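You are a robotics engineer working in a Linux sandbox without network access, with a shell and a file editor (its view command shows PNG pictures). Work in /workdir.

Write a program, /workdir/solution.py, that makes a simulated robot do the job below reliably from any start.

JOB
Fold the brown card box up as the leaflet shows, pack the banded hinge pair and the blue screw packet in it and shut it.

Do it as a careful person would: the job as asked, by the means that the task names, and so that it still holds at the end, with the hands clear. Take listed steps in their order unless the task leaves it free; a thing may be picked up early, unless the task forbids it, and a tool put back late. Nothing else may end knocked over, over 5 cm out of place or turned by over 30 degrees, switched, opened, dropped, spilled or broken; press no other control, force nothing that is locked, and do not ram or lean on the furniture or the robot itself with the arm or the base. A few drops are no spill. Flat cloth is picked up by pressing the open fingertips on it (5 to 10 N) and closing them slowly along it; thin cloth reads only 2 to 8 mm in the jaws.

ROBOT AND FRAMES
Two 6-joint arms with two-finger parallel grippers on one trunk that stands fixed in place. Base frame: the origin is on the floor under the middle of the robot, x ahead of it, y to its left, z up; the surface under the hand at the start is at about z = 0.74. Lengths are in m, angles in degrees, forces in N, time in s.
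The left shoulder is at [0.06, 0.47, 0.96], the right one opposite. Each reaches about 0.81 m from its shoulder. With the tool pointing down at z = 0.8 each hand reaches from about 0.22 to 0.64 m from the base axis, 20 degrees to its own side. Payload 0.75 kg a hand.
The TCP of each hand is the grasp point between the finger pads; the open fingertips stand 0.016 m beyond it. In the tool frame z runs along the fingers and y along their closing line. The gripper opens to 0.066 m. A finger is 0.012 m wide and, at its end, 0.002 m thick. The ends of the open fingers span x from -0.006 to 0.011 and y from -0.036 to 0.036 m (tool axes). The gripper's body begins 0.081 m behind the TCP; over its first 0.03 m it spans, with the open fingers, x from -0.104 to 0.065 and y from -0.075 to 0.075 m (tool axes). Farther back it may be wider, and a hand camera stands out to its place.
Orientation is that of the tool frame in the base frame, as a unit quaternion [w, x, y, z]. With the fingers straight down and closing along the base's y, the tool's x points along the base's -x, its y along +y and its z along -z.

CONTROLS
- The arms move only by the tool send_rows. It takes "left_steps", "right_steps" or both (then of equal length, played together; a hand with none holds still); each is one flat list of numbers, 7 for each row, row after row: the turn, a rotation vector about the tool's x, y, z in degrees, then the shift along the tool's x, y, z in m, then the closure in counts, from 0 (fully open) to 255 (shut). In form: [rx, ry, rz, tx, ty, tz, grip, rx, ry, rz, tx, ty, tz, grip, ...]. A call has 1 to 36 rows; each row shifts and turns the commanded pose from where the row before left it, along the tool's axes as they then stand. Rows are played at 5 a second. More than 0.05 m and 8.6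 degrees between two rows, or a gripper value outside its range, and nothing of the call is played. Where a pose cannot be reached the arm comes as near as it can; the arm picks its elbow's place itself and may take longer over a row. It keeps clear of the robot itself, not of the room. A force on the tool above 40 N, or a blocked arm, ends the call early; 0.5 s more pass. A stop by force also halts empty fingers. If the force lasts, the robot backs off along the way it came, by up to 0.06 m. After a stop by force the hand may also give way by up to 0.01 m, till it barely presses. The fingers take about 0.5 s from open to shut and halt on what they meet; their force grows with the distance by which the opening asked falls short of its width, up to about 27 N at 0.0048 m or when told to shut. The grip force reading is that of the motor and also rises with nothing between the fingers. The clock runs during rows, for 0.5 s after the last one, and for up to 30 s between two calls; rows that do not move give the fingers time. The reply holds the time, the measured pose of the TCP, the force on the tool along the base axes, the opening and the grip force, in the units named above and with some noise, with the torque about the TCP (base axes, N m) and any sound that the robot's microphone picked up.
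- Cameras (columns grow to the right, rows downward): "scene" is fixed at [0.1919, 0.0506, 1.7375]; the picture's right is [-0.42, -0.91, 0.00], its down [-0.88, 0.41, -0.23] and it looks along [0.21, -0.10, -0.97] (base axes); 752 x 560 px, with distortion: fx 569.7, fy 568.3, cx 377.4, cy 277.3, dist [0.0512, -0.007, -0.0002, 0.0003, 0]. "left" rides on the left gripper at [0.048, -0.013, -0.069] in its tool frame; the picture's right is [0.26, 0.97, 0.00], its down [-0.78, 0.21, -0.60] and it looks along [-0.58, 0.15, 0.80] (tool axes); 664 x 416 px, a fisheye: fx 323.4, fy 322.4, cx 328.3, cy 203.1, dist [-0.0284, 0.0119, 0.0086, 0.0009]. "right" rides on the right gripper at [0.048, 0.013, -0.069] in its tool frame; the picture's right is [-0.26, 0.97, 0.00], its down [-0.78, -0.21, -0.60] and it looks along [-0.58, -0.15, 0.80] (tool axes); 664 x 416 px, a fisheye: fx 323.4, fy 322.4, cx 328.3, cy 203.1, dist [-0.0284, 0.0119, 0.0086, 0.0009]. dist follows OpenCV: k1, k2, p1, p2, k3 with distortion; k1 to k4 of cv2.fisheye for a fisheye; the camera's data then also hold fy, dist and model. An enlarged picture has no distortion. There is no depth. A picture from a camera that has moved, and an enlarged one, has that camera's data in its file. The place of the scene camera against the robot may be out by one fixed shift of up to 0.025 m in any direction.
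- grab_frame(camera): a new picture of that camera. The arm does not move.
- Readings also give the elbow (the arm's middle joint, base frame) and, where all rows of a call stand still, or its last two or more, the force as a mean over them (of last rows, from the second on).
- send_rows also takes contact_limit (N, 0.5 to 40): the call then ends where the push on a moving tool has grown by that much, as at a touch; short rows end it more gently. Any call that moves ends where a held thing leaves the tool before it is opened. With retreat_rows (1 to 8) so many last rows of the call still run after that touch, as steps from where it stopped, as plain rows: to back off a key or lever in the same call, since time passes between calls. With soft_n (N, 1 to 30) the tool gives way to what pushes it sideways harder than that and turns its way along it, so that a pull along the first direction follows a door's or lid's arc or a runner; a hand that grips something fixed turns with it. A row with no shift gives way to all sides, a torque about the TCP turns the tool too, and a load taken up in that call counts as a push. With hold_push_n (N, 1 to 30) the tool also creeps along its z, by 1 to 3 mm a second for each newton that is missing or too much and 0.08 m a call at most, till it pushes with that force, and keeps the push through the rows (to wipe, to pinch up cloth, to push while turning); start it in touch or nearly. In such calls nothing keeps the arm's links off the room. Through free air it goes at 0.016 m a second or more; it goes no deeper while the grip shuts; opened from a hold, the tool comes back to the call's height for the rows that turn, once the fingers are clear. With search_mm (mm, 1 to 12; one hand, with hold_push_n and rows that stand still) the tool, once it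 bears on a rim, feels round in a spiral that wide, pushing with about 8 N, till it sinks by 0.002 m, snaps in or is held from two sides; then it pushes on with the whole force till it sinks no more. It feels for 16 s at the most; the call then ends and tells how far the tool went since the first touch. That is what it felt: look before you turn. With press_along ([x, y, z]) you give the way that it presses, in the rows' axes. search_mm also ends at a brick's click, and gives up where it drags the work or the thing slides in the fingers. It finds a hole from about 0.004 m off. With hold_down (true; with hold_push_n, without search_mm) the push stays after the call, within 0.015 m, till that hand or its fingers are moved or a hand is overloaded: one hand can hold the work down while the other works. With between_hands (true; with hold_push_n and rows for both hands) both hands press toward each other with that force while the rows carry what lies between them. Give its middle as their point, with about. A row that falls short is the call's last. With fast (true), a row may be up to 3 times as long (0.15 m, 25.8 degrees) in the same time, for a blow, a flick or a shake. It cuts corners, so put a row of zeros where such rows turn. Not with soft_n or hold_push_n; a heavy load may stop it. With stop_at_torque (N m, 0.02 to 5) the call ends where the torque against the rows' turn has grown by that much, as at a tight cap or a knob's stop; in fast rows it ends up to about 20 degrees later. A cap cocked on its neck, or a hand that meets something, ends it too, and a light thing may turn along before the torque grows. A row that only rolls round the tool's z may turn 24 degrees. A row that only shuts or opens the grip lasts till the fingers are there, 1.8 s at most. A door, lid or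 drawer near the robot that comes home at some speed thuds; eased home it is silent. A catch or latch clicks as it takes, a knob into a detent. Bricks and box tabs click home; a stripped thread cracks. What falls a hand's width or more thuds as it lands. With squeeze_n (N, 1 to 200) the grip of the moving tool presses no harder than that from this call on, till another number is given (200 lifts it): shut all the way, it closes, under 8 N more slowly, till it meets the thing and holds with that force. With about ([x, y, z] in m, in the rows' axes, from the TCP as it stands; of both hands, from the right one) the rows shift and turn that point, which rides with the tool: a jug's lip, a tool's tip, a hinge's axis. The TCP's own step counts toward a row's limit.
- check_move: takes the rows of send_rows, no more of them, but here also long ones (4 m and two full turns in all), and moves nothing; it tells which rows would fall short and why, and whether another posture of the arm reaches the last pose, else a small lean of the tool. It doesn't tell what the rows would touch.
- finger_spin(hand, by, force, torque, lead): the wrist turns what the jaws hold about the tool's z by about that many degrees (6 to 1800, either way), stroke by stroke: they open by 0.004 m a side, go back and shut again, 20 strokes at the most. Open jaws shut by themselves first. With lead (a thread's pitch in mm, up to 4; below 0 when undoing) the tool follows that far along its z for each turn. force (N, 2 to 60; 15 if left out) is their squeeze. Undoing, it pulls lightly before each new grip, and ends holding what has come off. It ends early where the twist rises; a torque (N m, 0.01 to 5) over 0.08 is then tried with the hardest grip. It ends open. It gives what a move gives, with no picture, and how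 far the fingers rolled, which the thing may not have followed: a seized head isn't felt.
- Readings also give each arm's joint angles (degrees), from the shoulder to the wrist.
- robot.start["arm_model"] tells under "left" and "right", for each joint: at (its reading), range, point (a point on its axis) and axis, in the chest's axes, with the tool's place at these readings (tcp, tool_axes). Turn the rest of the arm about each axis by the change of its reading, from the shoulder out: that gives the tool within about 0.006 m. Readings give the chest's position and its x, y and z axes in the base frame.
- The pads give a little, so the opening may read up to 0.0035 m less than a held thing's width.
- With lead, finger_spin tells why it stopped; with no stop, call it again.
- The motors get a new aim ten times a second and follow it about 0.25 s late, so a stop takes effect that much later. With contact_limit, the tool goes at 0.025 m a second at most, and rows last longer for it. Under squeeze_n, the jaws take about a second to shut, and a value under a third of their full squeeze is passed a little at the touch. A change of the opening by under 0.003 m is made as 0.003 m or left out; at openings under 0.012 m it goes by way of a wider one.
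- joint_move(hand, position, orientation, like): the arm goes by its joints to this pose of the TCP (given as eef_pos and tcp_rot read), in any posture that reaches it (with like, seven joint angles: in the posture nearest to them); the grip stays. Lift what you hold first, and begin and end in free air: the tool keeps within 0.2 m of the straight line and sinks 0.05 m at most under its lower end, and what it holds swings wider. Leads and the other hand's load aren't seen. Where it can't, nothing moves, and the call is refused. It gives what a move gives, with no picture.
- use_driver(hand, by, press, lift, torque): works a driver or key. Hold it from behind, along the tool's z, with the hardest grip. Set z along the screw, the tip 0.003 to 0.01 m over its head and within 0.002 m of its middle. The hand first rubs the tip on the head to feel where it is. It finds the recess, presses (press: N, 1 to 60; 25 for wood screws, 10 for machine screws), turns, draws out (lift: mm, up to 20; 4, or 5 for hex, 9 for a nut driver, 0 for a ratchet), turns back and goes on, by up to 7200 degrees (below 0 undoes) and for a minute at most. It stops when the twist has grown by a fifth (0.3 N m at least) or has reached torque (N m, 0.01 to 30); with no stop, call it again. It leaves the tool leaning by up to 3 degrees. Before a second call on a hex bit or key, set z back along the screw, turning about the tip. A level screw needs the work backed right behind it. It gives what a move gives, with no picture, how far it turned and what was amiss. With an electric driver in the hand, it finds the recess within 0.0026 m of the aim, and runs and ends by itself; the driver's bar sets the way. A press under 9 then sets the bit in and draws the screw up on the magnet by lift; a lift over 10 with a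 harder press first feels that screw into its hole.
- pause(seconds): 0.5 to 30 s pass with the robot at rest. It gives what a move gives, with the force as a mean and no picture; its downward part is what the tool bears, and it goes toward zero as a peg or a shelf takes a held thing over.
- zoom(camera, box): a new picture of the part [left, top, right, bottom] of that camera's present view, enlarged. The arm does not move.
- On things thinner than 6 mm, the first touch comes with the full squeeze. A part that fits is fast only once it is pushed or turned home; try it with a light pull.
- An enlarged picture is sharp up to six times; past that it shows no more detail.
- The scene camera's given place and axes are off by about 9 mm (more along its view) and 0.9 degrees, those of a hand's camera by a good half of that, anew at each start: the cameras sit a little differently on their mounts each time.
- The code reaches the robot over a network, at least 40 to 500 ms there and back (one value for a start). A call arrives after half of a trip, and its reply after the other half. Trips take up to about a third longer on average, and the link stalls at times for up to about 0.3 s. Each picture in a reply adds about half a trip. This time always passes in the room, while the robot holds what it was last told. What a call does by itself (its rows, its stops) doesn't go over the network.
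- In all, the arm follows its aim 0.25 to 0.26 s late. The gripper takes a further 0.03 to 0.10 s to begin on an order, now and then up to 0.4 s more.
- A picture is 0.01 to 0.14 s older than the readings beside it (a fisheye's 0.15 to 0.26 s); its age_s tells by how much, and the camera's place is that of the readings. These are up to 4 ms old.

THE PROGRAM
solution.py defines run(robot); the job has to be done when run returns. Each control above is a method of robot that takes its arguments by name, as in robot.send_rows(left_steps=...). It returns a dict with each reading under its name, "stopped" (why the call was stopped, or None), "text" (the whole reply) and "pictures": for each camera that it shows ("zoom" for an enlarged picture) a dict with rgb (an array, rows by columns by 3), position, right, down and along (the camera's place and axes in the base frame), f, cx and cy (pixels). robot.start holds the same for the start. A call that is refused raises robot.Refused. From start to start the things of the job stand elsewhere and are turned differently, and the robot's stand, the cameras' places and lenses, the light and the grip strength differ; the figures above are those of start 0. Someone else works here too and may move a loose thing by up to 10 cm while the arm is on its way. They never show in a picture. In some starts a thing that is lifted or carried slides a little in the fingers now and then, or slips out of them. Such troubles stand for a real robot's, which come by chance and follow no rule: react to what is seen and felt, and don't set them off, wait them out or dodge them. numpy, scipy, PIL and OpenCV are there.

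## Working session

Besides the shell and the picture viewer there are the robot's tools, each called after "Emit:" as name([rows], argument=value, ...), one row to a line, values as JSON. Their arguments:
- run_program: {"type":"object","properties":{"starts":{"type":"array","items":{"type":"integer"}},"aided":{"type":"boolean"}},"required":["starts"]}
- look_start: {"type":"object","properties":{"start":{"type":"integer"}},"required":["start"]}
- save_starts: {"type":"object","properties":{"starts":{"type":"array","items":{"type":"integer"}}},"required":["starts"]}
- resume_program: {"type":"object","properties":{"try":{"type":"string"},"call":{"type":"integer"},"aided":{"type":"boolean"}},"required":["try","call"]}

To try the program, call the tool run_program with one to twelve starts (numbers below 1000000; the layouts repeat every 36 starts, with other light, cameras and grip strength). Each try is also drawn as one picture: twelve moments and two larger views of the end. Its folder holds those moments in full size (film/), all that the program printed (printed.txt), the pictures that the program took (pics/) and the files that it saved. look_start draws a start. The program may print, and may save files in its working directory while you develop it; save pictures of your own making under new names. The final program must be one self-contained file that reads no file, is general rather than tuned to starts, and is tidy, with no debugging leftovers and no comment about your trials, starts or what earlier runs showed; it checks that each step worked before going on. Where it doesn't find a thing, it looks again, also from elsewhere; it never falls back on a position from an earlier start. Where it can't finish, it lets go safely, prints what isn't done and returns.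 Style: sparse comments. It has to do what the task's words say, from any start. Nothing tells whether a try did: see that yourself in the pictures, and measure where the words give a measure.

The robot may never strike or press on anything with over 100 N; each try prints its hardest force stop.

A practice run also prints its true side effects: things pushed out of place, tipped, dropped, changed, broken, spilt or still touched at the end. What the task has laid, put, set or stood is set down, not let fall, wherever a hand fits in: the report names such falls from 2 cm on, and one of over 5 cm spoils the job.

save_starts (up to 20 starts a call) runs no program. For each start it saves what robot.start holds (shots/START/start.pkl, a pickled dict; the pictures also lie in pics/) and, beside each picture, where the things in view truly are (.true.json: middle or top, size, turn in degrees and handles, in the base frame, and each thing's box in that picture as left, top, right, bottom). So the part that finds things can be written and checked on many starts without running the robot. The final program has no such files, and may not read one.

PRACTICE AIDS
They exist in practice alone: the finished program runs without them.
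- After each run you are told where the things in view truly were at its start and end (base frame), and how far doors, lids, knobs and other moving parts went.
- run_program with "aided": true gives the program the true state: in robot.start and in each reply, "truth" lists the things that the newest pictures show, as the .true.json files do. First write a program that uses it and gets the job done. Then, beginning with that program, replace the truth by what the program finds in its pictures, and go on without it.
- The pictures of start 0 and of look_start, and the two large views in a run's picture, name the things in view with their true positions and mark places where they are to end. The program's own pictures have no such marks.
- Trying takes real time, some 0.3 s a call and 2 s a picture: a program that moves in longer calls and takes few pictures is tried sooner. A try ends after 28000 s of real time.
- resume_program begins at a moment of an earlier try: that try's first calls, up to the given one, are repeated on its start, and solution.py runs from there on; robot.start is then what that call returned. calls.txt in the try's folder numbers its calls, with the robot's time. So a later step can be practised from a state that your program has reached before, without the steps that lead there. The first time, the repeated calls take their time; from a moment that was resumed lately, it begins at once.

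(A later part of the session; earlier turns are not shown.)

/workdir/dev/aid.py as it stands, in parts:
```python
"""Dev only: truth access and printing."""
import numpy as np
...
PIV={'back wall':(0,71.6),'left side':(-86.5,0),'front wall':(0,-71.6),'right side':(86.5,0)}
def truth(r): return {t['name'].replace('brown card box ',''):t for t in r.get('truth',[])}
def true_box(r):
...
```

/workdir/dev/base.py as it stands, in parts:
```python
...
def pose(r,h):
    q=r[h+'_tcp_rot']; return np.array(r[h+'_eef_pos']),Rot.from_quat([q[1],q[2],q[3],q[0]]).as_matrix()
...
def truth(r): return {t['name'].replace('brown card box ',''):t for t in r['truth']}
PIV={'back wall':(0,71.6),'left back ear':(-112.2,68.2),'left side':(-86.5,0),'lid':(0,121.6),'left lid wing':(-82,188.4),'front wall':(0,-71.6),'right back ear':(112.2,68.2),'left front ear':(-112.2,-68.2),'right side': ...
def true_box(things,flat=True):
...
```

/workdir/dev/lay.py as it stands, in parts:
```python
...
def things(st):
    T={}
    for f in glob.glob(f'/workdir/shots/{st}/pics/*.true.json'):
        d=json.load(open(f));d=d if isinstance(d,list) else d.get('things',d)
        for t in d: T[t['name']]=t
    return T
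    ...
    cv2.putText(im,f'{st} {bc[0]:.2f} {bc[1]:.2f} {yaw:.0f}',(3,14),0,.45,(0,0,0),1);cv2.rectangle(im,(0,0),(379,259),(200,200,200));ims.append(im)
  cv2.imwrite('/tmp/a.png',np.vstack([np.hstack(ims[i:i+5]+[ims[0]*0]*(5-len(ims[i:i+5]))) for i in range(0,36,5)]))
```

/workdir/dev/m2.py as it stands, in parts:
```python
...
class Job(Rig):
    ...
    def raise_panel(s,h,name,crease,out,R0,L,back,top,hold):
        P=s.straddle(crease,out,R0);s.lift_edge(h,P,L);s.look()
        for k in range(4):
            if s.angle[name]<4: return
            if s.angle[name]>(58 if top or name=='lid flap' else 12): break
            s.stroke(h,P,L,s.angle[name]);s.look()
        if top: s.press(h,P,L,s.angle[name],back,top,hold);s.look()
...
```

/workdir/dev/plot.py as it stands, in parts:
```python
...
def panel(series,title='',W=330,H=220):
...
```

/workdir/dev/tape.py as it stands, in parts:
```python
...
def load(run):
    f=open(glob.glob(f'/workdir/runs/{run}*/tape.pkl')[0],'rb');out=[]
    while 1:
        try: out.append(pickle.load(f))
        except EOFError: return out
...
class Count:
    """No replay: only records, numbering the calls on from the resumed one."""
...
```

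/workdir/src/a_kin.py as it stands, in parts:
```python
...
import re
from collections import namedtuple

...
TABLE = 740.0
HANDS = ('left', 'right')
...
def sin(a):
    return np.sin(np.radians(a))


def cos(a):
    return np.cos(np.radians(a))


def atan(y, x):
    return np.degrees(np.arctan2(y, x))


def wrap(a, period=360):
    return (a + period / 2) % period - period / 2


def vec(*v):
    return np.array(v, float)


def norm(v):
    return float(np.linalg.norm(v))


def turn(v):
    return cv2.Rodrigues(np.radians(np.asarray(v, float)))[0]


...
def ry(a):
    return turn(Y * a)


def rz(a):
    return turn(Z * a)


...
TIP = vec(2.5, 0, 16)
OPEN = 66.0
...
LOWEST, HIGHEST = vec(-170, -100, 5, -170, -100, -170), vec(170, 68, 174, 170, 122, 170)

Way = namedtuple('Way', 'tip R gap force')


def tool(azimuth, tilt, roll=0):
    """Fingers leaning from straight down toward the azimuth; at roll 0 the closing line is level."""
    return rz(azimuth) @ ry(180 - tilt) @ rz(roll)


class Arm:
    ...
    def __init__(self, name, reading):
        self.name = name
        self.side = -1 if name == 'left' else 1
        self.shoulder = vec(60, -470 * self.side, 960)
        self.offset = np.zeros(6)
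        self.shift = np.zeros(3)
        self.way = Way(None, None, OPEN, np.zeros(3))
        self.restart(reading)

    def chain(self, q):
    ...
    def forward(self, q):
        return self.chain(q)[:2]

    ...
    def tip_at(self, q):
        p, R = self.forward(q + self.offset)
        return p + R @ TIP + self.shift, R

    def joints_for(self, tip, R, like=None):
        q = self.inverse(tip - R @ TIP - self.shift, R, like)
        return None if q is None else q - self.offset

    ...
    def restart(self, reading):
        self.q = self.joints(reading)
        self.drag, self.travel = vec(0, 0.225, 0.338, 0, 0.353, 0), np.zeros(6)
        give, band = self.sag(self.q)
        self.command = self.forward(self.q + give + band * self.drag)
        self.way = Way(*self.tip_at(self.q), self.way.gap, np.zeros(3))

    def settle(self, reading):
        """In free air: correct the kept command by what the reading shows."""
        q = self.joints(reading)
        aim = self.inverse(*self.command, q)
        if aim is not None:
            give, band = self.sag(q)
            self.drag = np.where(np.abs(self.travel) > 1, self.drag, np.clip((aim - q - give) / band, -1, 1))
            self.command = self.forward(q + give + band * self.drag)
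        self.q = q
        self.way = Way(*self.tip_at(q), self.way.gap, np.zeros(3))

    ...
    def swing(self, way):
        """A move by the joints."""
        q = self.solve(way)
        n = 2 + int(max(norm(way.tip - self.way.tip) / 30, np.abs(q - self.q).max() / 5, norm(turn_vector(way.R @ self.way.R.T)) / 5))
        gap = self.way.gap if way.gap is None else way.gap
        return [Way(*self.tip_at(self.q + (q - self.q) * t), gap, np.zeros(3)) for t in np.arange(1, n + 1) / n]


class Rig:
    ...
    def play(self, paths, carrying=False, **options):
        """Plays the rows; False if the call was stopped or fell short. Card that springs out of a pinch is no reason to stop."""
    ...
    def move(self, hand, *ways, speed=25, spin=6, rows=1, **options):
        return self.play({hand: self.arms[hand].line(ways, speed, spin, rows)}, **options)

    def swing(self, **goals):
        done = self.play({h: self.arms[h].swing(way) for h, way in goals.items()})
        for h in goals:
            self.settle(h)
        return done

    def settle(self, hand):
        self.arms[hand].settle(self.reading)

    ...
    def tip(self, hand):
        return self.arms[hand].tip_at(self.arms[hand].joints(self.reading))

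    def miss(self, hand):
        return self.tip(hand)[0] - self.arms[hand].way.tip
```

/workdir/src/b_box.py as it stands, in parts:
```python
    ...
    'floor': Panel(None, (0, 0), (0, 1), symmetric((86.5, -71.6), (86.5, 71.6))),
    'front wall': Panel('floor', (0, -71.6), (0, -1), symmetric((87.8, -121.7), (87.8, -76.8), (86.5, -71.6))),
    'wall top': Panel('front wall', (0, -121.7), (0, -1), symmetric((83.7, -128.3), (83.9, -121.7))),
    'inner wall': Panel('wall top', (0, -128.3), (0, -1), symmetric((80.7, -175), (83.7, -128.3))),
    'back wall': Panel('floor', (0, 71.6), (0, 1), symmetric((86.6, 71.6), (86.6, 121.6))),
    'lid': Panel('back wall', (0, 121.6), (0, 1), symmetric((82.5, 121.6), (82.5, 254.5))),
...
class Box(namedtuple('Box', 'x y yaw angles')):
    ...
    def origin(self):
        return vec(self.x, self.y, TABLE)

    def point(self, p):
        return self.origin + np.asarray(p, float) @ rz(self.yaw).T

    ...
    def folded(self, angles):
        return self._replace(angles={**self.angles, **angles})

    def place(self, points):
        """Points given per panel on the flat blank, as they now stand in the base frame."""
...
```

```bash
cd /workdir; cat > src/c_eye.py <<'E'
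# ---------------------------------------------------------------- seeing

def picture_pose(picture):
    u, _, v = np.linalg.svd(np.array([picture['right'], picture['down'], picture['along']]).T)
    return 1000 * np.array(picture['position']), u @ v


def disc(radius):
    return cv2.getStructuringElement(cv2.MORPH_ELLIPSE, (2 * radius + 1, 2 * radius + 1))


def closed(mask, radius=2):
    return cv2.morphologyEx(mask.astype(np.uint8), cv2.MORPH_CLOSE, disc(radius))


def sample(image, uv, order=1):
    return ndimage.map_coordinates(image, [uv[:, 1], uv[:, 0]], order=order, mode='nearest')


class View:
    """A picture without distortion: what in it is card, and where its camera stood."""

    def __init__(self, picture, hand=None, q=None):
        self.hand, self.q = hand, q
        self.pose = picture_pose(picture)
        self.f = picture['f']
        given = np.array([[self.f, 0, picture['cx']], [0, picture.get('fy', self.f), picture['cy']], [0, 0, 1]])
        fisheye = picture.get('model') == 'fisheye'
        self.size = (920, 620) if fisheye else picture['rgb'].shape[1::-1]
        self.centre = vec(*self.size) / 2
        plain = np.array([[self.f, 0, self.centre[0]], [0, self.f, self.centre[1]], [0, 0, 1]])
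        maps = (cv2.fisheye if fisheye else cv2).initUndistortRectifyMap(
            given, np.array(picture.get('dist', np.zeros(5)), float), np.eye(3), plain, self.size, cv2.CV_32FC1)
        self.rgb = cv2.GaussianBlur(cv2.remap(picture['rgb'], *maps, cv2.INTER_LINEAR).astype(np.float32), (0, 0), 0.8)
        self.known = cv2.remap(np.ones(picture['rgb'].shape[:2], np.uint8), *maps, cv2.INTER_NEAREST)
        self.light = self.rgb.sum(2)
        warm = (self.rgb[..., 0] - self.rgb[..., 2]) / (self.light + 20)
        lit = self.light > 0.45 * np.percentile(self.light, 90)
        grey = warm[lit & (warm < 0.09)]
        self.warm = warm - (np.median(grey) if len(grey) > 3000 else 0.01)
        self.card = closed(cv2.morphologyEx(((self.warm > 0.075) & (self.light > 60)).astype(np.uint8), cv2.MORPH_OPEN, disc(1)))
        self.distance = None

    def hide(self, mask):
        """Takes out what the robot may cover, and measures the distance to the card's outline."""
        self.known &= (mask == 0) | (self.card > 0)
        bare = self.known & (1 - self.card)
        self.distance = np.where(self.card > 0, 0.5 - cv2.distanceTransform(1 - bare, cv2.DIST_L2, 5),
                                 cv2.distanceTransform(1 - self.card, cv2.DIST_L2, 5) - 0.5)
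        self.clear = cv2.erode(self.known, disc(4), borderValue=0)
        return self

    def project(self, points, pose=None):
        p, R = pose or self.pose
        c = (points - p) @ R
        return self.centre + self.f * c[:, :2] / np.maximum(c[:, 2:], 15)

    def blank(self):
        return np.zeros(self.size[::-1], np.uint8)

    def draw(self, box):
        mask = self.blank()
        for corners in box.place(CORNERS).values():
            cv2.fillConvexPoly(mask, cv2.convexHull(np.round(16 * self.project(corners)).astype(np.int32)), 1, shift=4)
        return mask

    def outline(self, box):
        """The points of the box's edges that lie on its outline here, per panel."""
        inner = cv2.erode(closed(self.draw(box)), disc(1))
        chosen = {}
        for name, points in box.place(EDGES).items():
            uv = self.project(points)
            keep = (sample(inner, uv, 0) == 0) & (sample(self.clear, uv, 0) > 0)
            if keep.any():
                chosen[name] = EDGES[name][keep]
        return chosen

    def misses(self, box, outline, pose=None):
        if not outline:
            return np.zeros(0)
        return sample(self.distance, self.project(np.vstack(list(box.place(outline).values())), pose))

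    def mismatch(self, box):
        return cv2.countNonZero((self.draw(box) ^ self.card) & self.known)

    def from_above(self, image, low, high, step, height=CARD):
        """The picture as a map of the plane at that height; rows run along x."""
        x, y = np.mgrid[low[0]:high[0]:step, low[1]:high[1]:step]
        uv = self.project(np.c_[x.ravel(), y.ravel(), np.full(x.size, TABLE + height)]).astype(np.float32).reshape(*x.shape, 2)
        return cv2.remap(image, uv[..., 0], uv[..., 1], cv2.INTER_LINEAR)

    def search(self, box, reach, turns, step=4):
        """The best place for the box within that reach and among those turns."""
        low, high = box.origin[:2] - 340, box.origin[:2] + 340
        seen = self.from_above(self.known * (2 * self.card.astype(np.float32) - 1), low - reach, high + reach, step)
        best = -np.inf, box
        for yaw in box.yaw + np.asarray(turns):
            shape = self.plan(box._replace(yaw=yaw), low, step, 680 // step)
            score = cv2.matchTemplate(seen, 2 * shape - cv2.dilate(shape, disc(3)), cv2.TM_CCORR)
            i, j = np.unravel_index(score.argmax(), score.shape)
            if score[i, j] > best[0]:
                best = score[i, j], box._replace(x=box.x + i * step - reach, y=box.y + j * step - reach, yaw=wrap(yaw))
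        return best[1]

    def plan(self, box, low, step, size):
        shape, eye = np.zeros((size, size), np.float32), self.pose[0]
        for corners in box.place(CORNERS).values():
            flat = eye + (corners - eye) * (eye[2] - TABLE - CARD) / np.maximum(eye[2] - corners[:, 2:], 20)
            cv2.fillConvexPoly(shape, cv2.convexHull(np.round(16 * (flat[:, 1::-1] - low[::-1]) / step).astype(np.int32)), 1, shift=4)
        return shape


def solve(residuals, x, spread, scale, rounds=4, start=None):
    """Robust Gauss-Newton with a prior of that spread about the start; residuals are in pixels."""
    x, spread = np.array(x, float), np.asarray(spread, float)
    start = x.copy() if start is None else start
    for _ in range(rounds):
        r = residuals(x)
        J = np.array([(residuals(x + d) - residuals(x - d)) / 0.3 for d in 0.15 * np.eye(len(x))]).T
        weight = 0.1 / (1 + (r / scale) ** 2) ** 2 / max(scale / 2, 1) ** 2
        x -= np.linalg.solve(J.T @ (weight[:, None] * J) + np.diag(spread ** -2), J.T @ (weight * r) + (x - start) / spread ** 2)
    return x


def refine(views, box, names=(), scales=(10, 4, 2)):
    """Fits the box's place and the named creases to the outlines."""
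    def at(x):
        return Box(*x[:3], box.angles).folded(dict(zip(names, x[3:])))

    x = start = vec(*box[:3], *map(box.angle, names))
    for scale in scales:
        outlines = [view.outline(at(x)) for view in views]
        x = solve(lambda x: np.concatenate([view.misses(at(x), outline) for view, outline in zip(views, outlines)]),
                  x, [15, 15, 6] + [8] * len(names), scale, 3, start)
    return at(x)


def agreement(views, box, names=PANELS):
    """The share of the outline of the named panels that lies on the card's edge, and how much of it is in view."""
    misses = np.concatenate([view.misses(box, {n: p for n, p in view.outline(box).items() if n in names}) for view in views])
    return (np.mean(np.abs(misses) < 2) if len(misses) else 0.0), len(misses)
E
cat > dev/build.py <<'E'
import glob
def source(): return '\n\n'.join(open(f).read() for f in sorted(glob.glob('/workdir/src/*.py')))
if __name__=='__main__':
    import sys
    open(sys.argv[1] if len(sys.argv)>1 else '/workdir/dev/prog.py','w').write(source())
E
python dev/build.py; cat > /tmp/t.py <<'E'
import sys;sys.path.insert(0,'/workdir/dev')
from prog import *
import pickle,time,lay,base
for st in range(36):
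    S=pickle.load(open(f'/workdir/shots/{st}/start.pkl','rb'));bc,bR,yaw=base.true_box(list(lay.things(st).values()))
    t=time.time();v=View(S['pictures']['scene']);v.hide(v.blank());b=v.search(Box(420,150,0,{}),240,range(0,360,6),8);t1=time.time()-t
    b2=refine([v],b)
    print(st,np.round(np.array(b[:3])-[bc[0]*1e3,bc[1]*1e3,yaw]),np.round(np.array(b2[:3])-[bc[0]*1e3,bc[1]*1e3,yaw]),np.round(agreement([v],b2),2),round(t1,2),round(time.time()-t,2),end=' | ' if st%2==0 else '\n')
E
python /tmp/t.py
```

```text
0 [-24.  16.   2.] [-21.  17.   0.] [  0.7 440. ] 0.13 0.14 | 1 [-16.  -4.   1.] [-15.  -1.   0.] [  0.94 363.  ] 0.1 0.12
2 [-2. 31. -0.] [-3. 33.  0.] [  0.75 496.  ] 0.1 0.11 | 3 [-8. 13.  1.] [-8. 12.  0.] [  0.8 458. ] 0.1 0.11
4 [-3. -4. -1.] [-5. -7. -0.] [  0.84 430.  ] 0.1 0.11 | 5 [  -9.   19. -358.] [  -6.   18. -360.] [  0.72 442.  ] 0.09 0.11
6 [-16. -19.   1.] [-12. -18.   1.] [  0.76 453.  ] 0.1 0.11 | 7 [11. 19. -2.] [15. 20. -0.] [  0.91 477.  ] 0.1 0.11
8 [ -3. -21.   2.] [ -3. -15.   0.] [  0.43 449.  ] 0.1 0.11 | 9 [32. 10. -1.] [31. 11.  1.] [  0.98 381.  ] 0.1 0.11
10 [  3. -24.   1.] [  9. -16.  -1.] [  0.58 399.  ] 0.1 0.11 | 11 [10.  6.  2.] [ 9.  4. -0.] [  0.75 486.  ] 0.1 0.11
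12 [-27. -25.  -2.] [-25. -20.  -0.] [  0.73 452.  ] 0.1 0.11 | 13 [ -7. -10.   3.] [-5. -8.  1.] [  0.78 466.  ] 0.09 0.1
14 [ 1. 25. -2.] [ 2. 22.  0.] [  0.82 414.  ] 0.09 0.1 | 15 [  6. -14.   3.] [  5. -15.   1.] [  0.87 464.  ] 0.08 0.09
16 [ 1. -9. -0.] [ 3. -6. -0.] [  0.76 455.  ] 0.09 0.1 | 17 [-0.  8. -3.] [ 6.  9. -1.] [  1. 393.] 0.1 0.11
18 [-2. 11. -1.] [-4.  7.  1.] [  0.76 488.  ] 0.08 0.1 | 19 [ -4. -12.  -2.] [ -5. -11.  -1.] [  0.89 368.  ] 0.09 0.1
20 [-22.  26.  -2.] [-20.  26.   1.] [  0.71 373.  ] 0.1 0.11 | 21 [-13.  -9.  -3.] [-9. -4.  0.] [  0.8 449. ] 0.09 0.1
22 [-19.   7.  -1.] [-17.  10.  -0.] [  0.77 451.  ] 0.09 0.11 | 23 [-22.  -7.  -2.] [-22.  -7.   0.] [  0.68 387.  ] 0.09 0.1
24 [-36.  13.   0.] [-32.  15.   0.] [  0.89 445.  ] 0.09 0.1 | 25 [-30.  -4.  -1.] [-27.  -2.   1.] [  0.99 417.  ] 0.09 0.11
26 [ 4. 27.  1.] [ 6. 29.  0.] [  0.78 449.  ] 0.09 0.1 | 27 [13.  0. -3.] [14. -3. -0.] [  0.72 464.  ] 0.09 0.1
28 [20. -3. -2.] [17.  1. -0.] [  0.46 464.  ] 0.09 0.11 | 29 [15. -6.  2.] [17. -1. -0.] [  0.71 391.  ] 0.1 0.11
30 [-5.  6. -3.] [-5.  9.  1.] [  0.74 448.  ] 0.09 0.11 | 31 [  5. -19.  -5.] [ -1. -17.  -2.] [  0.42 467.  ] 0.09 0.11
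32 [ 0. -3.  1.] [ 1. -1.  0.] [  0.95 431.  ] 0.1 0.11 | 33 [21. 21. -2.] [23. 18.  1.] [  0.99 298.  ] 0.09 0.1
34 [25. -4.  2.] [20. -3. -1.] [  0.92 422.  ] 0.09 0.11 | 35 [19. 14.  3.] [17. 13.  1.] [  0.8 457. ] 0.1 0.11
```

```bash
cd /workdir; python - <<'E'
p=open('src/a_kin.py').read()
p=p.replace("""Way = namedtuple('Way', 'tip R gap force')
""","""# The hand as balls in the tool frame: x, y, z, radius.
HAND_BALLS = vec((2, 0, 0, 16), (2, 0, -30, 28), (2, 0, -62, 38), (2, 52, -89, 30), (2, -52, -89, 30), (0, 0, -105, 38),
                 (0, 0, -150, 36), (-78, 0, -112, 33), (-45, 0, -120, 25), (54, 0, -76, 27))

Way = namedtuple('Way', 'tip R gap force', defaults=(None, np.zeros(3)))
""")
p=p.replace("""        self.offset = np.zeros(6)
        self.shift = np.zeros(3)
        self.way = Way(None, None, OPEN, np.zeros(3))
        self.restart(reading)
""","""        self.offset, self.mount_error = np.zeros(6), np.zeros(6)
        self.way = Way(None, None, OPEN)
        self.restart(reading)
        (p, R), (eye, axes) = self.forward(self.q), picture_pose(reading['pictures'][name])
        self.mount = R.T @ (eye - p), R.T @ axes
""")
p=p.replace("return p + R @ TIP + self.shift, R","return p + R @ TIP, R").replace("tip - R @ TIP - self.shift","tip - R @ TIP")
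p=p.replace("""    def joints_for(""","""    def camera(self, q, errors=None):
        offset, error = (self.offset, self.mount_error) if errors is None else (errors[:6], errors[6:12])
        p, R = self.forward(q + offset)
        return p + R @ (self.mount[0] + error[:3]), R @ self.mount[1] @ turn(error[3:])

    def gaze(self, target, R, distance):
        \"\"\"The way from which the hand's camera has the target just over its shut fingers.\"\"\"
        sight = self.mount[1] @ vec(0, -sin(17), cos(17))
        return Way(target - R @ (distance * sight + self.mount[0] - TIP), R, 0)

    def balls(self, q):
        p, R, _, points = self.chain(q + self.offset)
        links = np.vstack([np.linspace(points[3], points[2], 7), np.linspace(points[2], points[0], 6)[1:]])
        return np.vstack([np.c_[p + HAND_BALLS[:, :3] @ R.T, HAND_BALLS[:, 3]], np.c_[links, np.full(len(links), 48)]])

    def within(self, q, margin=4):
        return q is not None and bool(np.all((q > LOWEST + margin) & (q < HIGHEST - margin)))

    def joints_for(""")
p=p.replace("self.way = Way(*self.tip_at(self.q), self.way.gap, np.zeros(3))","self.way = Way(*self.tip_at(self.q), self.way.gap)").replace("self.way = Way(*self.tip_at(q), self.way.gap, np.zeros(3))","self.way = Way(*self.tip_at(q), self.way.gap)").replace("(q - self.q) * t), gap, np.zeros(3))","(q - self.q) * t), gap)")
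open('src/a_kin.py','w').write(p)
E
cat > src/d_look.py <<'E'
# ---------------------------------------------------------------- looking and calibrating

PARKED = {'left': Way(vec(300, 450, 980), tool(-50, 15), OPEN), 'right': Way(vec(300, -330, 990), tool(50, 15), OPEN)}
FINGERS = vec((0, -0.33), (0.1, -0.29), (0.75, 0.55), (1.5, 1.0), (-1.5, 1.0), (-0.75, 0.55), (-0.1, -0.29))
LANDMARKS = vec((80, -175, CARD), (-80, -175, CARD), (135, 0, CARD), (-135, 0, CARD), (120, 230, CARD), (-120, 230, CARD))
ERROR_SPREAD = vec(1.5, 1, 1, 2.5, 2, 3, 4, 4, 4, 0.5, 0.5, 0.5, 0.5)


def other(hand):
    return HANDS[1 - HANDS.index(hand)]


class Looker(Rig):
    """Knows where the box is, and how the arms' readings differ from the truth."""

    box = None

    def park(self, *hands):
        self.swing(**{h: PARKED[h] for h in hands})

    def in_free_air(self, hand, q):
        balls, others = self.arms[hand].balls(q), self.arms[other(hand)].balls(self.arms[other(hand)].q)
        x, _, z, r = balls.T
        apart = np.linalg.norm(balls[:, None, :3] - others[:, :3], axis=2) - r[:, None] - others[:, 3]
        return bool(np.all(z - r - TABLE > np.clip(1.7 * (x + r - 540), 140, 300)) and apart.min() > 40)

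    def view(self, camera):
        picture = self.robot.grab_frame(camera=camera)['pictures'][camera]
        joints = {h: arm.joints(self.reading) for h, arm in self.arms.items()}
        view = View(picture, camera, joints.get(camera))
        mask = view.blank()
        if camera in HANDS:
            view.pose = self.arms[camera].camera(view.q)
            cv2.fillPoly(mask, [np.int32(view.centre + view.f * FINGERS)], 1)
        for hand in set(HANDS) - {camera}:
            balls = self.arms[hand].balls(joints[hand])
            depth = (balls[:, :3] - view.pose[0]) @ view.pose[1][:, 2]
            for (u, v), r, d in zip(view.project(balls[:, :3]), balls[:, 3], depth):
                if d > r:
                    cv2.circle(mask, (int(u), int(v)), int(view.f * (r + 6) / d), 1, -1)
        return view.hide(mask)

    def view_from(self, hand, way):
        self.play({hand: self.arms[hand].swing(way) + [way] * 2})
        self.settle(hand)
        return self.view(hand)

    def telling_views(self, hand, count):
        """Views of the flat blank, each chosen to tell the most about the arm's errors that the others leave open."""
        arm, marks = self.arms[hand], self.box.point(LANDMARKS)
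        choices = []
        for yaw, azimuth, tilt, distance in product(range(-135, 136, 45), range(0, 360, 45), (0, 22, 44), (290, 370, 480)):
            R = rz(azimuth) @ ry(-tilt) @ rz(-azimuth) @ tool(yaw, 0)
            way = arm.gaze(marks.mean(0), R, distance)
            q = arm.joints_for(way.tip, way.R)
            if (tilt or not azimuth) and arm.within(q, 10) and way.tip[0] > 250 and self.in_free_air(hand, q):
                def pixels(errors):
                    p, R = arm.camera(q, errors)
                    c = (marks - p) @ R
                    return (323 * c[:, :2] / c[:, 2:]).ravel()
                if arm.camera(q)[0][2] - TABLE > 0.62 * distance:
                    J = np.array([(pixels(d) - pixels(-d)) / 0.2 for d in 0.1 * np.eye(12)]).T
                    choices.append((way, q, J.T @ J))
        known, last = np.diag(ERROR_SPREAD[:12] ** -2), arm.q
        for _ in range(count):
            choices.sort(key=lambda c: np.abs(c[1] - last).max() / 250 - np.linalg.slogdet(known + c[2])[1])
            for i, (way, q, gain) in enumerate(choices):
                if all(self.in_free_air(hand, p) for p in np.linspace(last, q, 8)):
                    known, last = known + gain, q
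                    del choices[i]
                    yield way
                    break

    def calibrate(self):
        """The flat blank is the target: its outline in many views gives each joint's offset and each camera's seat."""
        views = []
        for hand in HANDS:
            views += [self.view_from(hand, way) for way in self.telling_views(hand, 9)]
            self.park(hand)
        return self.fit_arms(views)

    def fit_arms(self, views):
        def errors(x, hand):
            return x[3:].reshape(2, -1)[HANDS.index(hand)]

        def pose(x, view):
            return self.arms[view.hand].camera(view.q, errors(x, view.hand))

        def marks(x):
            return np.concatenate([(view.project(Box(*x[:3], {}).point(LANDMARKS), pose(x, view)) - seen).ravel()
                                   for view, seen in zip(views, apparent)])

        def edges(x):
            box = Box(*x[:3], {})
            return np.concatenate([sample(view.distance, view.project(box.point(points), pose(x, view))) + errors(x, view.hand)[12]
                                   for view, points in zip(views, outlines)])

        apparent = [view.project(view.search(self.box, 96, range(-15, 16, 3)).point(LANDMARKS)) for view in views]
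        x = start = np.r_[self.box[:3], np.zeros(26)]
        spread = np.r_[30, 30, 5, ERROR_SPREAD, ERROR_SPREAD]
        for scale in (60, 20, 8):
            x = solve(marks, x, spread * scale, scale, 2, start)
        for scale in (10, 5, 2.5, 1.5):
            for view in views:
                view.pose = pose(x, view)
            outlines = [np.vstack([np.zeros((0, 3)), *view.outline(Box(*x[:3], {})).values()]) for view in views]
            x = solve(edges, x, spread, scale, 3, start)
        self.box = Box(*x[:3], {})
        self.fits = [agreement([view], self.box)[0] for view in views]
        if np.sort(self.fits)[1] < 0.6:
            return False
        for hand, arm in self.arms.items():
            arm.offset, arm.mount_error = errors(x, hand)[:6], errors(x, hand)[6:12]
            arm.settle(self.reading)
        self.x = x
        return True

    def find_blank(self):
        view = self.view('scene')
        self.box = refine([view], view.search(Box(420, 150, 0, {}), 240, range(0, 360, 6), 8))
        return agreement([view], self.box)[0]
E
sed -i 's/^from collections import namedtuple/from collections import namedtuple\nfrom itertools import product/' src/a_kin.py
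python dev/build.py
cat > /tmp/t.py <<'E'
import sys;sys.path.insert(0,'/workdir/dev')
from prog import *
import pickle,time,lay,base
np.set_printoptions(precision=0,suppress=True,linewidth=200)
class Rb:
    def __init__(s,S): s.start=S
for st in (0,5,8,19,27,31,35):
    S=pickle.load(open(f'/workdir/shots/{st}/start.pkl','rb'));bc,bR,yaw=base.true_box(list(lay.things(st).values()))
    L=Looker(Rb(S));L.box=Box(bc[0]*1e3,bc[1]*1e3,yaw,{})
    for h in HANDS: L.arms[h].q=L.arms[h].solve(PARKED[h])
    for h in HANDS:
        t=time.time();W=list(L.telling_views(h,9));Q=np.array([L.arms[h].solve(w) for w in W]);print(st,h,L.in_free_air(h,L.arms[h].q),len(W),round(time.time()-t,1),Q.min(0),Q.max(0),np.abs(np.diff(Q,axis=0)).max(1))
E
python /tmp/t.py
```

```text
0 left True 9 0.3 [  17.    1.   38.  -57.   36. -120.] [ 76.  49. 125.  61.  97. 126.] [108.  56. 148. 150.  59.  86.  74.  54.]
0 right True 9 0.2 [ 38.   2.  46. -47.  14. -95.] [ 81.  48. 125.  58.  81. 144.] [126.  83. 112. 143.  73. 110.  59.  65.]
5 left True 9 0.3 [  13.    1.   40.  -53.   51. -154.] [ 84.  55. 135.  60. 109. 117.] [197.  50. 137.  50. 213.  69.  71.  40.]
5 right True 9 0.1 [ 44.  24.  36. -45.  32. -88.] [ 85.  52.  99.  56.  80. 150.] [192.  57. 160.  35.  70.  97.  42.  25.]
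8 left True 9 0.2 [  26.    0.   57.  -11.   36. -108.] [ 63.  47. 136.  71.  90. 115.] [ 85.  75.  81. 136.  48.  75.  48.  30.]
8 right True 9 0.2 [  34.    8.   35.  -21.   30. -149.] [ 74.  49. 125.  70.  96. 130.] [ 82.  74. 194. 139.  51.  92.  74.  58.]
19 left True 9 0.4 [   4.   -1.   57.  -71.   21. -137.] [ 56.  41. 137.  81.  83. 137.] [191. 131.  48. 155. 150. 124.  48.  42.]
19 right True 6 0.1 [ 42.  15.  36. -25.  29. -74.] [ 76.  53.  93.  37.  61. 127.] [102.  88.  91.  96. 201.]
27 left True 9 0.4 [  -6.  -21.   67.  -69.   35. -152.] [ 66.  42. 156.  27. 106.  93.] [228. 121. 118.  48.  83.  39.  97.  48.]
27 right True 5 0.1 [ 55.  15.  27. -32.  35. -45.] [ 71.  44.  93.  31.  72. 100.] [ 87.  57. 144.  88.]
31 left True 9 0.3 [ -18.  -31.   80.  -21.   54. -152.] [ 66.  32. 145.  44. 104. 149.] [257.  74. 153.  91.  78.  51.  80. 110.]
31 right True 7 0.1 [ 59.  30.  26.   8.  41. -25.] [ 67.  54.  61.  24.  82. 146.] [122. 167.  19. 171. 126.  42.]
35 left True 9 0.4 [  -7.   -6.   67.  -72.   20. -158.] [ 57.  42. 144.  84.  84. 100.] [197. 131. 127. 163.  44. 100. 108.  49.]
35 right True 8 0.1 [  45.   12.   24.  -27.   27. -159.] [ 80.  52.  97.  36.  91. 130.] [187.  94. 193.  93.  99.  98. 162.]
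```

```bash
cd /workdir; cat > dev/aid2.py <<'E'
"""Dev only: truth access and printing."""
import numpy as np
from prog import *
np.set_printoptions(precision=1,suppress=True,linewidth=200)
PIV={'back wall':(0,71.6),'near side':(-86.5,0),'front wall':(0,-71.6),'far side':(86.5,0)}
def rename(n): return n.replace('brown card box ','').replace('left','near').replace('right','far').replace('lid wing','wing').replace('lid flap','flap')
def truth(r): return {rename(t['name']):t for t in r.get('truth',[])}
def true_box(r):
    T=truth(r)
    if 'brown card box' not in T: return None
    A=[(0,0)];B=[T['brown card box']['centre'][:2]]
    for n,v in PIV.items():
        if n in T: A.append(v);B.append(T[n]['pivot'][:2])
    A=np.array(A,float);B=np.array(B)*1000;a=A-A.mean(0);b=B-B.mean(0)
    yaw=atan((a[:,0]*b[:,1]-a[:,1]*b[:,0]).sum(),(a*b).sum()) if len(A)>2 else T['brown card box']['yaw']
    return Box(*(B.mean(0)-rz(yaw)[:2,:2]@A.mean(0)),yaw,{n:t['now'] for n,t in T.items() if 'now' in t and n in PANELS})
def short(n): return ''.join(x[0] for x in n.split()) if ' ' in n else n
def overlay(view,box,scale=.6):
    im=np.clip(view.rgb,0,255).astype(np.uint8)[...,::-1].copy();im[view.known==0]//=3
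    for c in cv2.findContours(view.card,cv2.RETR_LIST,cv2.CHAIN_APPROX_NONE)[0]: im[c[:,0,1],c[:,0,0]]=(255,160,0)
    if box is not None:
        o=view.outline(box)
        if o:
            for (u,v),m in zip(view.project(np.vstack(list(box.place(o).values()))),view.misses(box,o)): cv2.circle(im,(int(round(u)),int(round(v))),1,(0,255,0) if abs(m)<2 else (0,0,255),-1)
    return cv2.resize(im,(int(920*scale),int(620*scale)),interpolation=cv2.INTER_AREA)
def sheet(ims,n=3,path='/tmp/a.png'):
    ims=list(ims)
    while len(ims)%n: ims.append(ims[0]*0)
    cv2.imwrite(path,np.vstack([np.hstack(ims[i:i+n]) for i in range(0,len(ims),n)]))
E
cat > solution.py <<'E'
import sys;sys.path.insert(0,'/workdir/dev')
from aid2 import *
from tape import Count
def run(robot):
    c=Count(robot);j=Looker(c);j.park(*HANDS);print('scene',j.find_blank());ok=j.calibrate();T=true_box(j.reading) or true_box(c.start)
    print(ok,np.round(j.fits,2).tolist(),np.array(j.box[:3])-T[:3])
    if not ok: return
    print(j.x[3:16],j.x[16:])
    for p in ((330,-60,1010),(330,-200,1010),(420,-120,960)): j.view_from('right',Way(vec(*p),tool(0,0),0))
    j.park('right');a=j.arms['left']
    for R in (tool(-90,0),tool(-90,40),rx(-30)@tool(0,0)):
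        p=j.box.point((0,10,CARD+6*abs(R[2,0])));q=a.joints_for(p,R)
        if not a.within(q): continue
        j.swing(left=Way(p+Z*120,R,0));j.move('left',Way(p+Z*7,R),speed=12);j.settle('left');j.move('left',Way(p,R),Way(p,R,None,-12*Z),speed=3,rows=3);print('touch',j.miss('left'),j.reading['left_wrist_force'],end=' ')
        j.move('left',Way(p,R),Way(p+Z*120,R),speed=15,rows=2)
    print([l for l in j.heard.split('\n') if 'stopped' in l or 'leant' in l or 'reach' in l])
E
```

```text
(no output)
```

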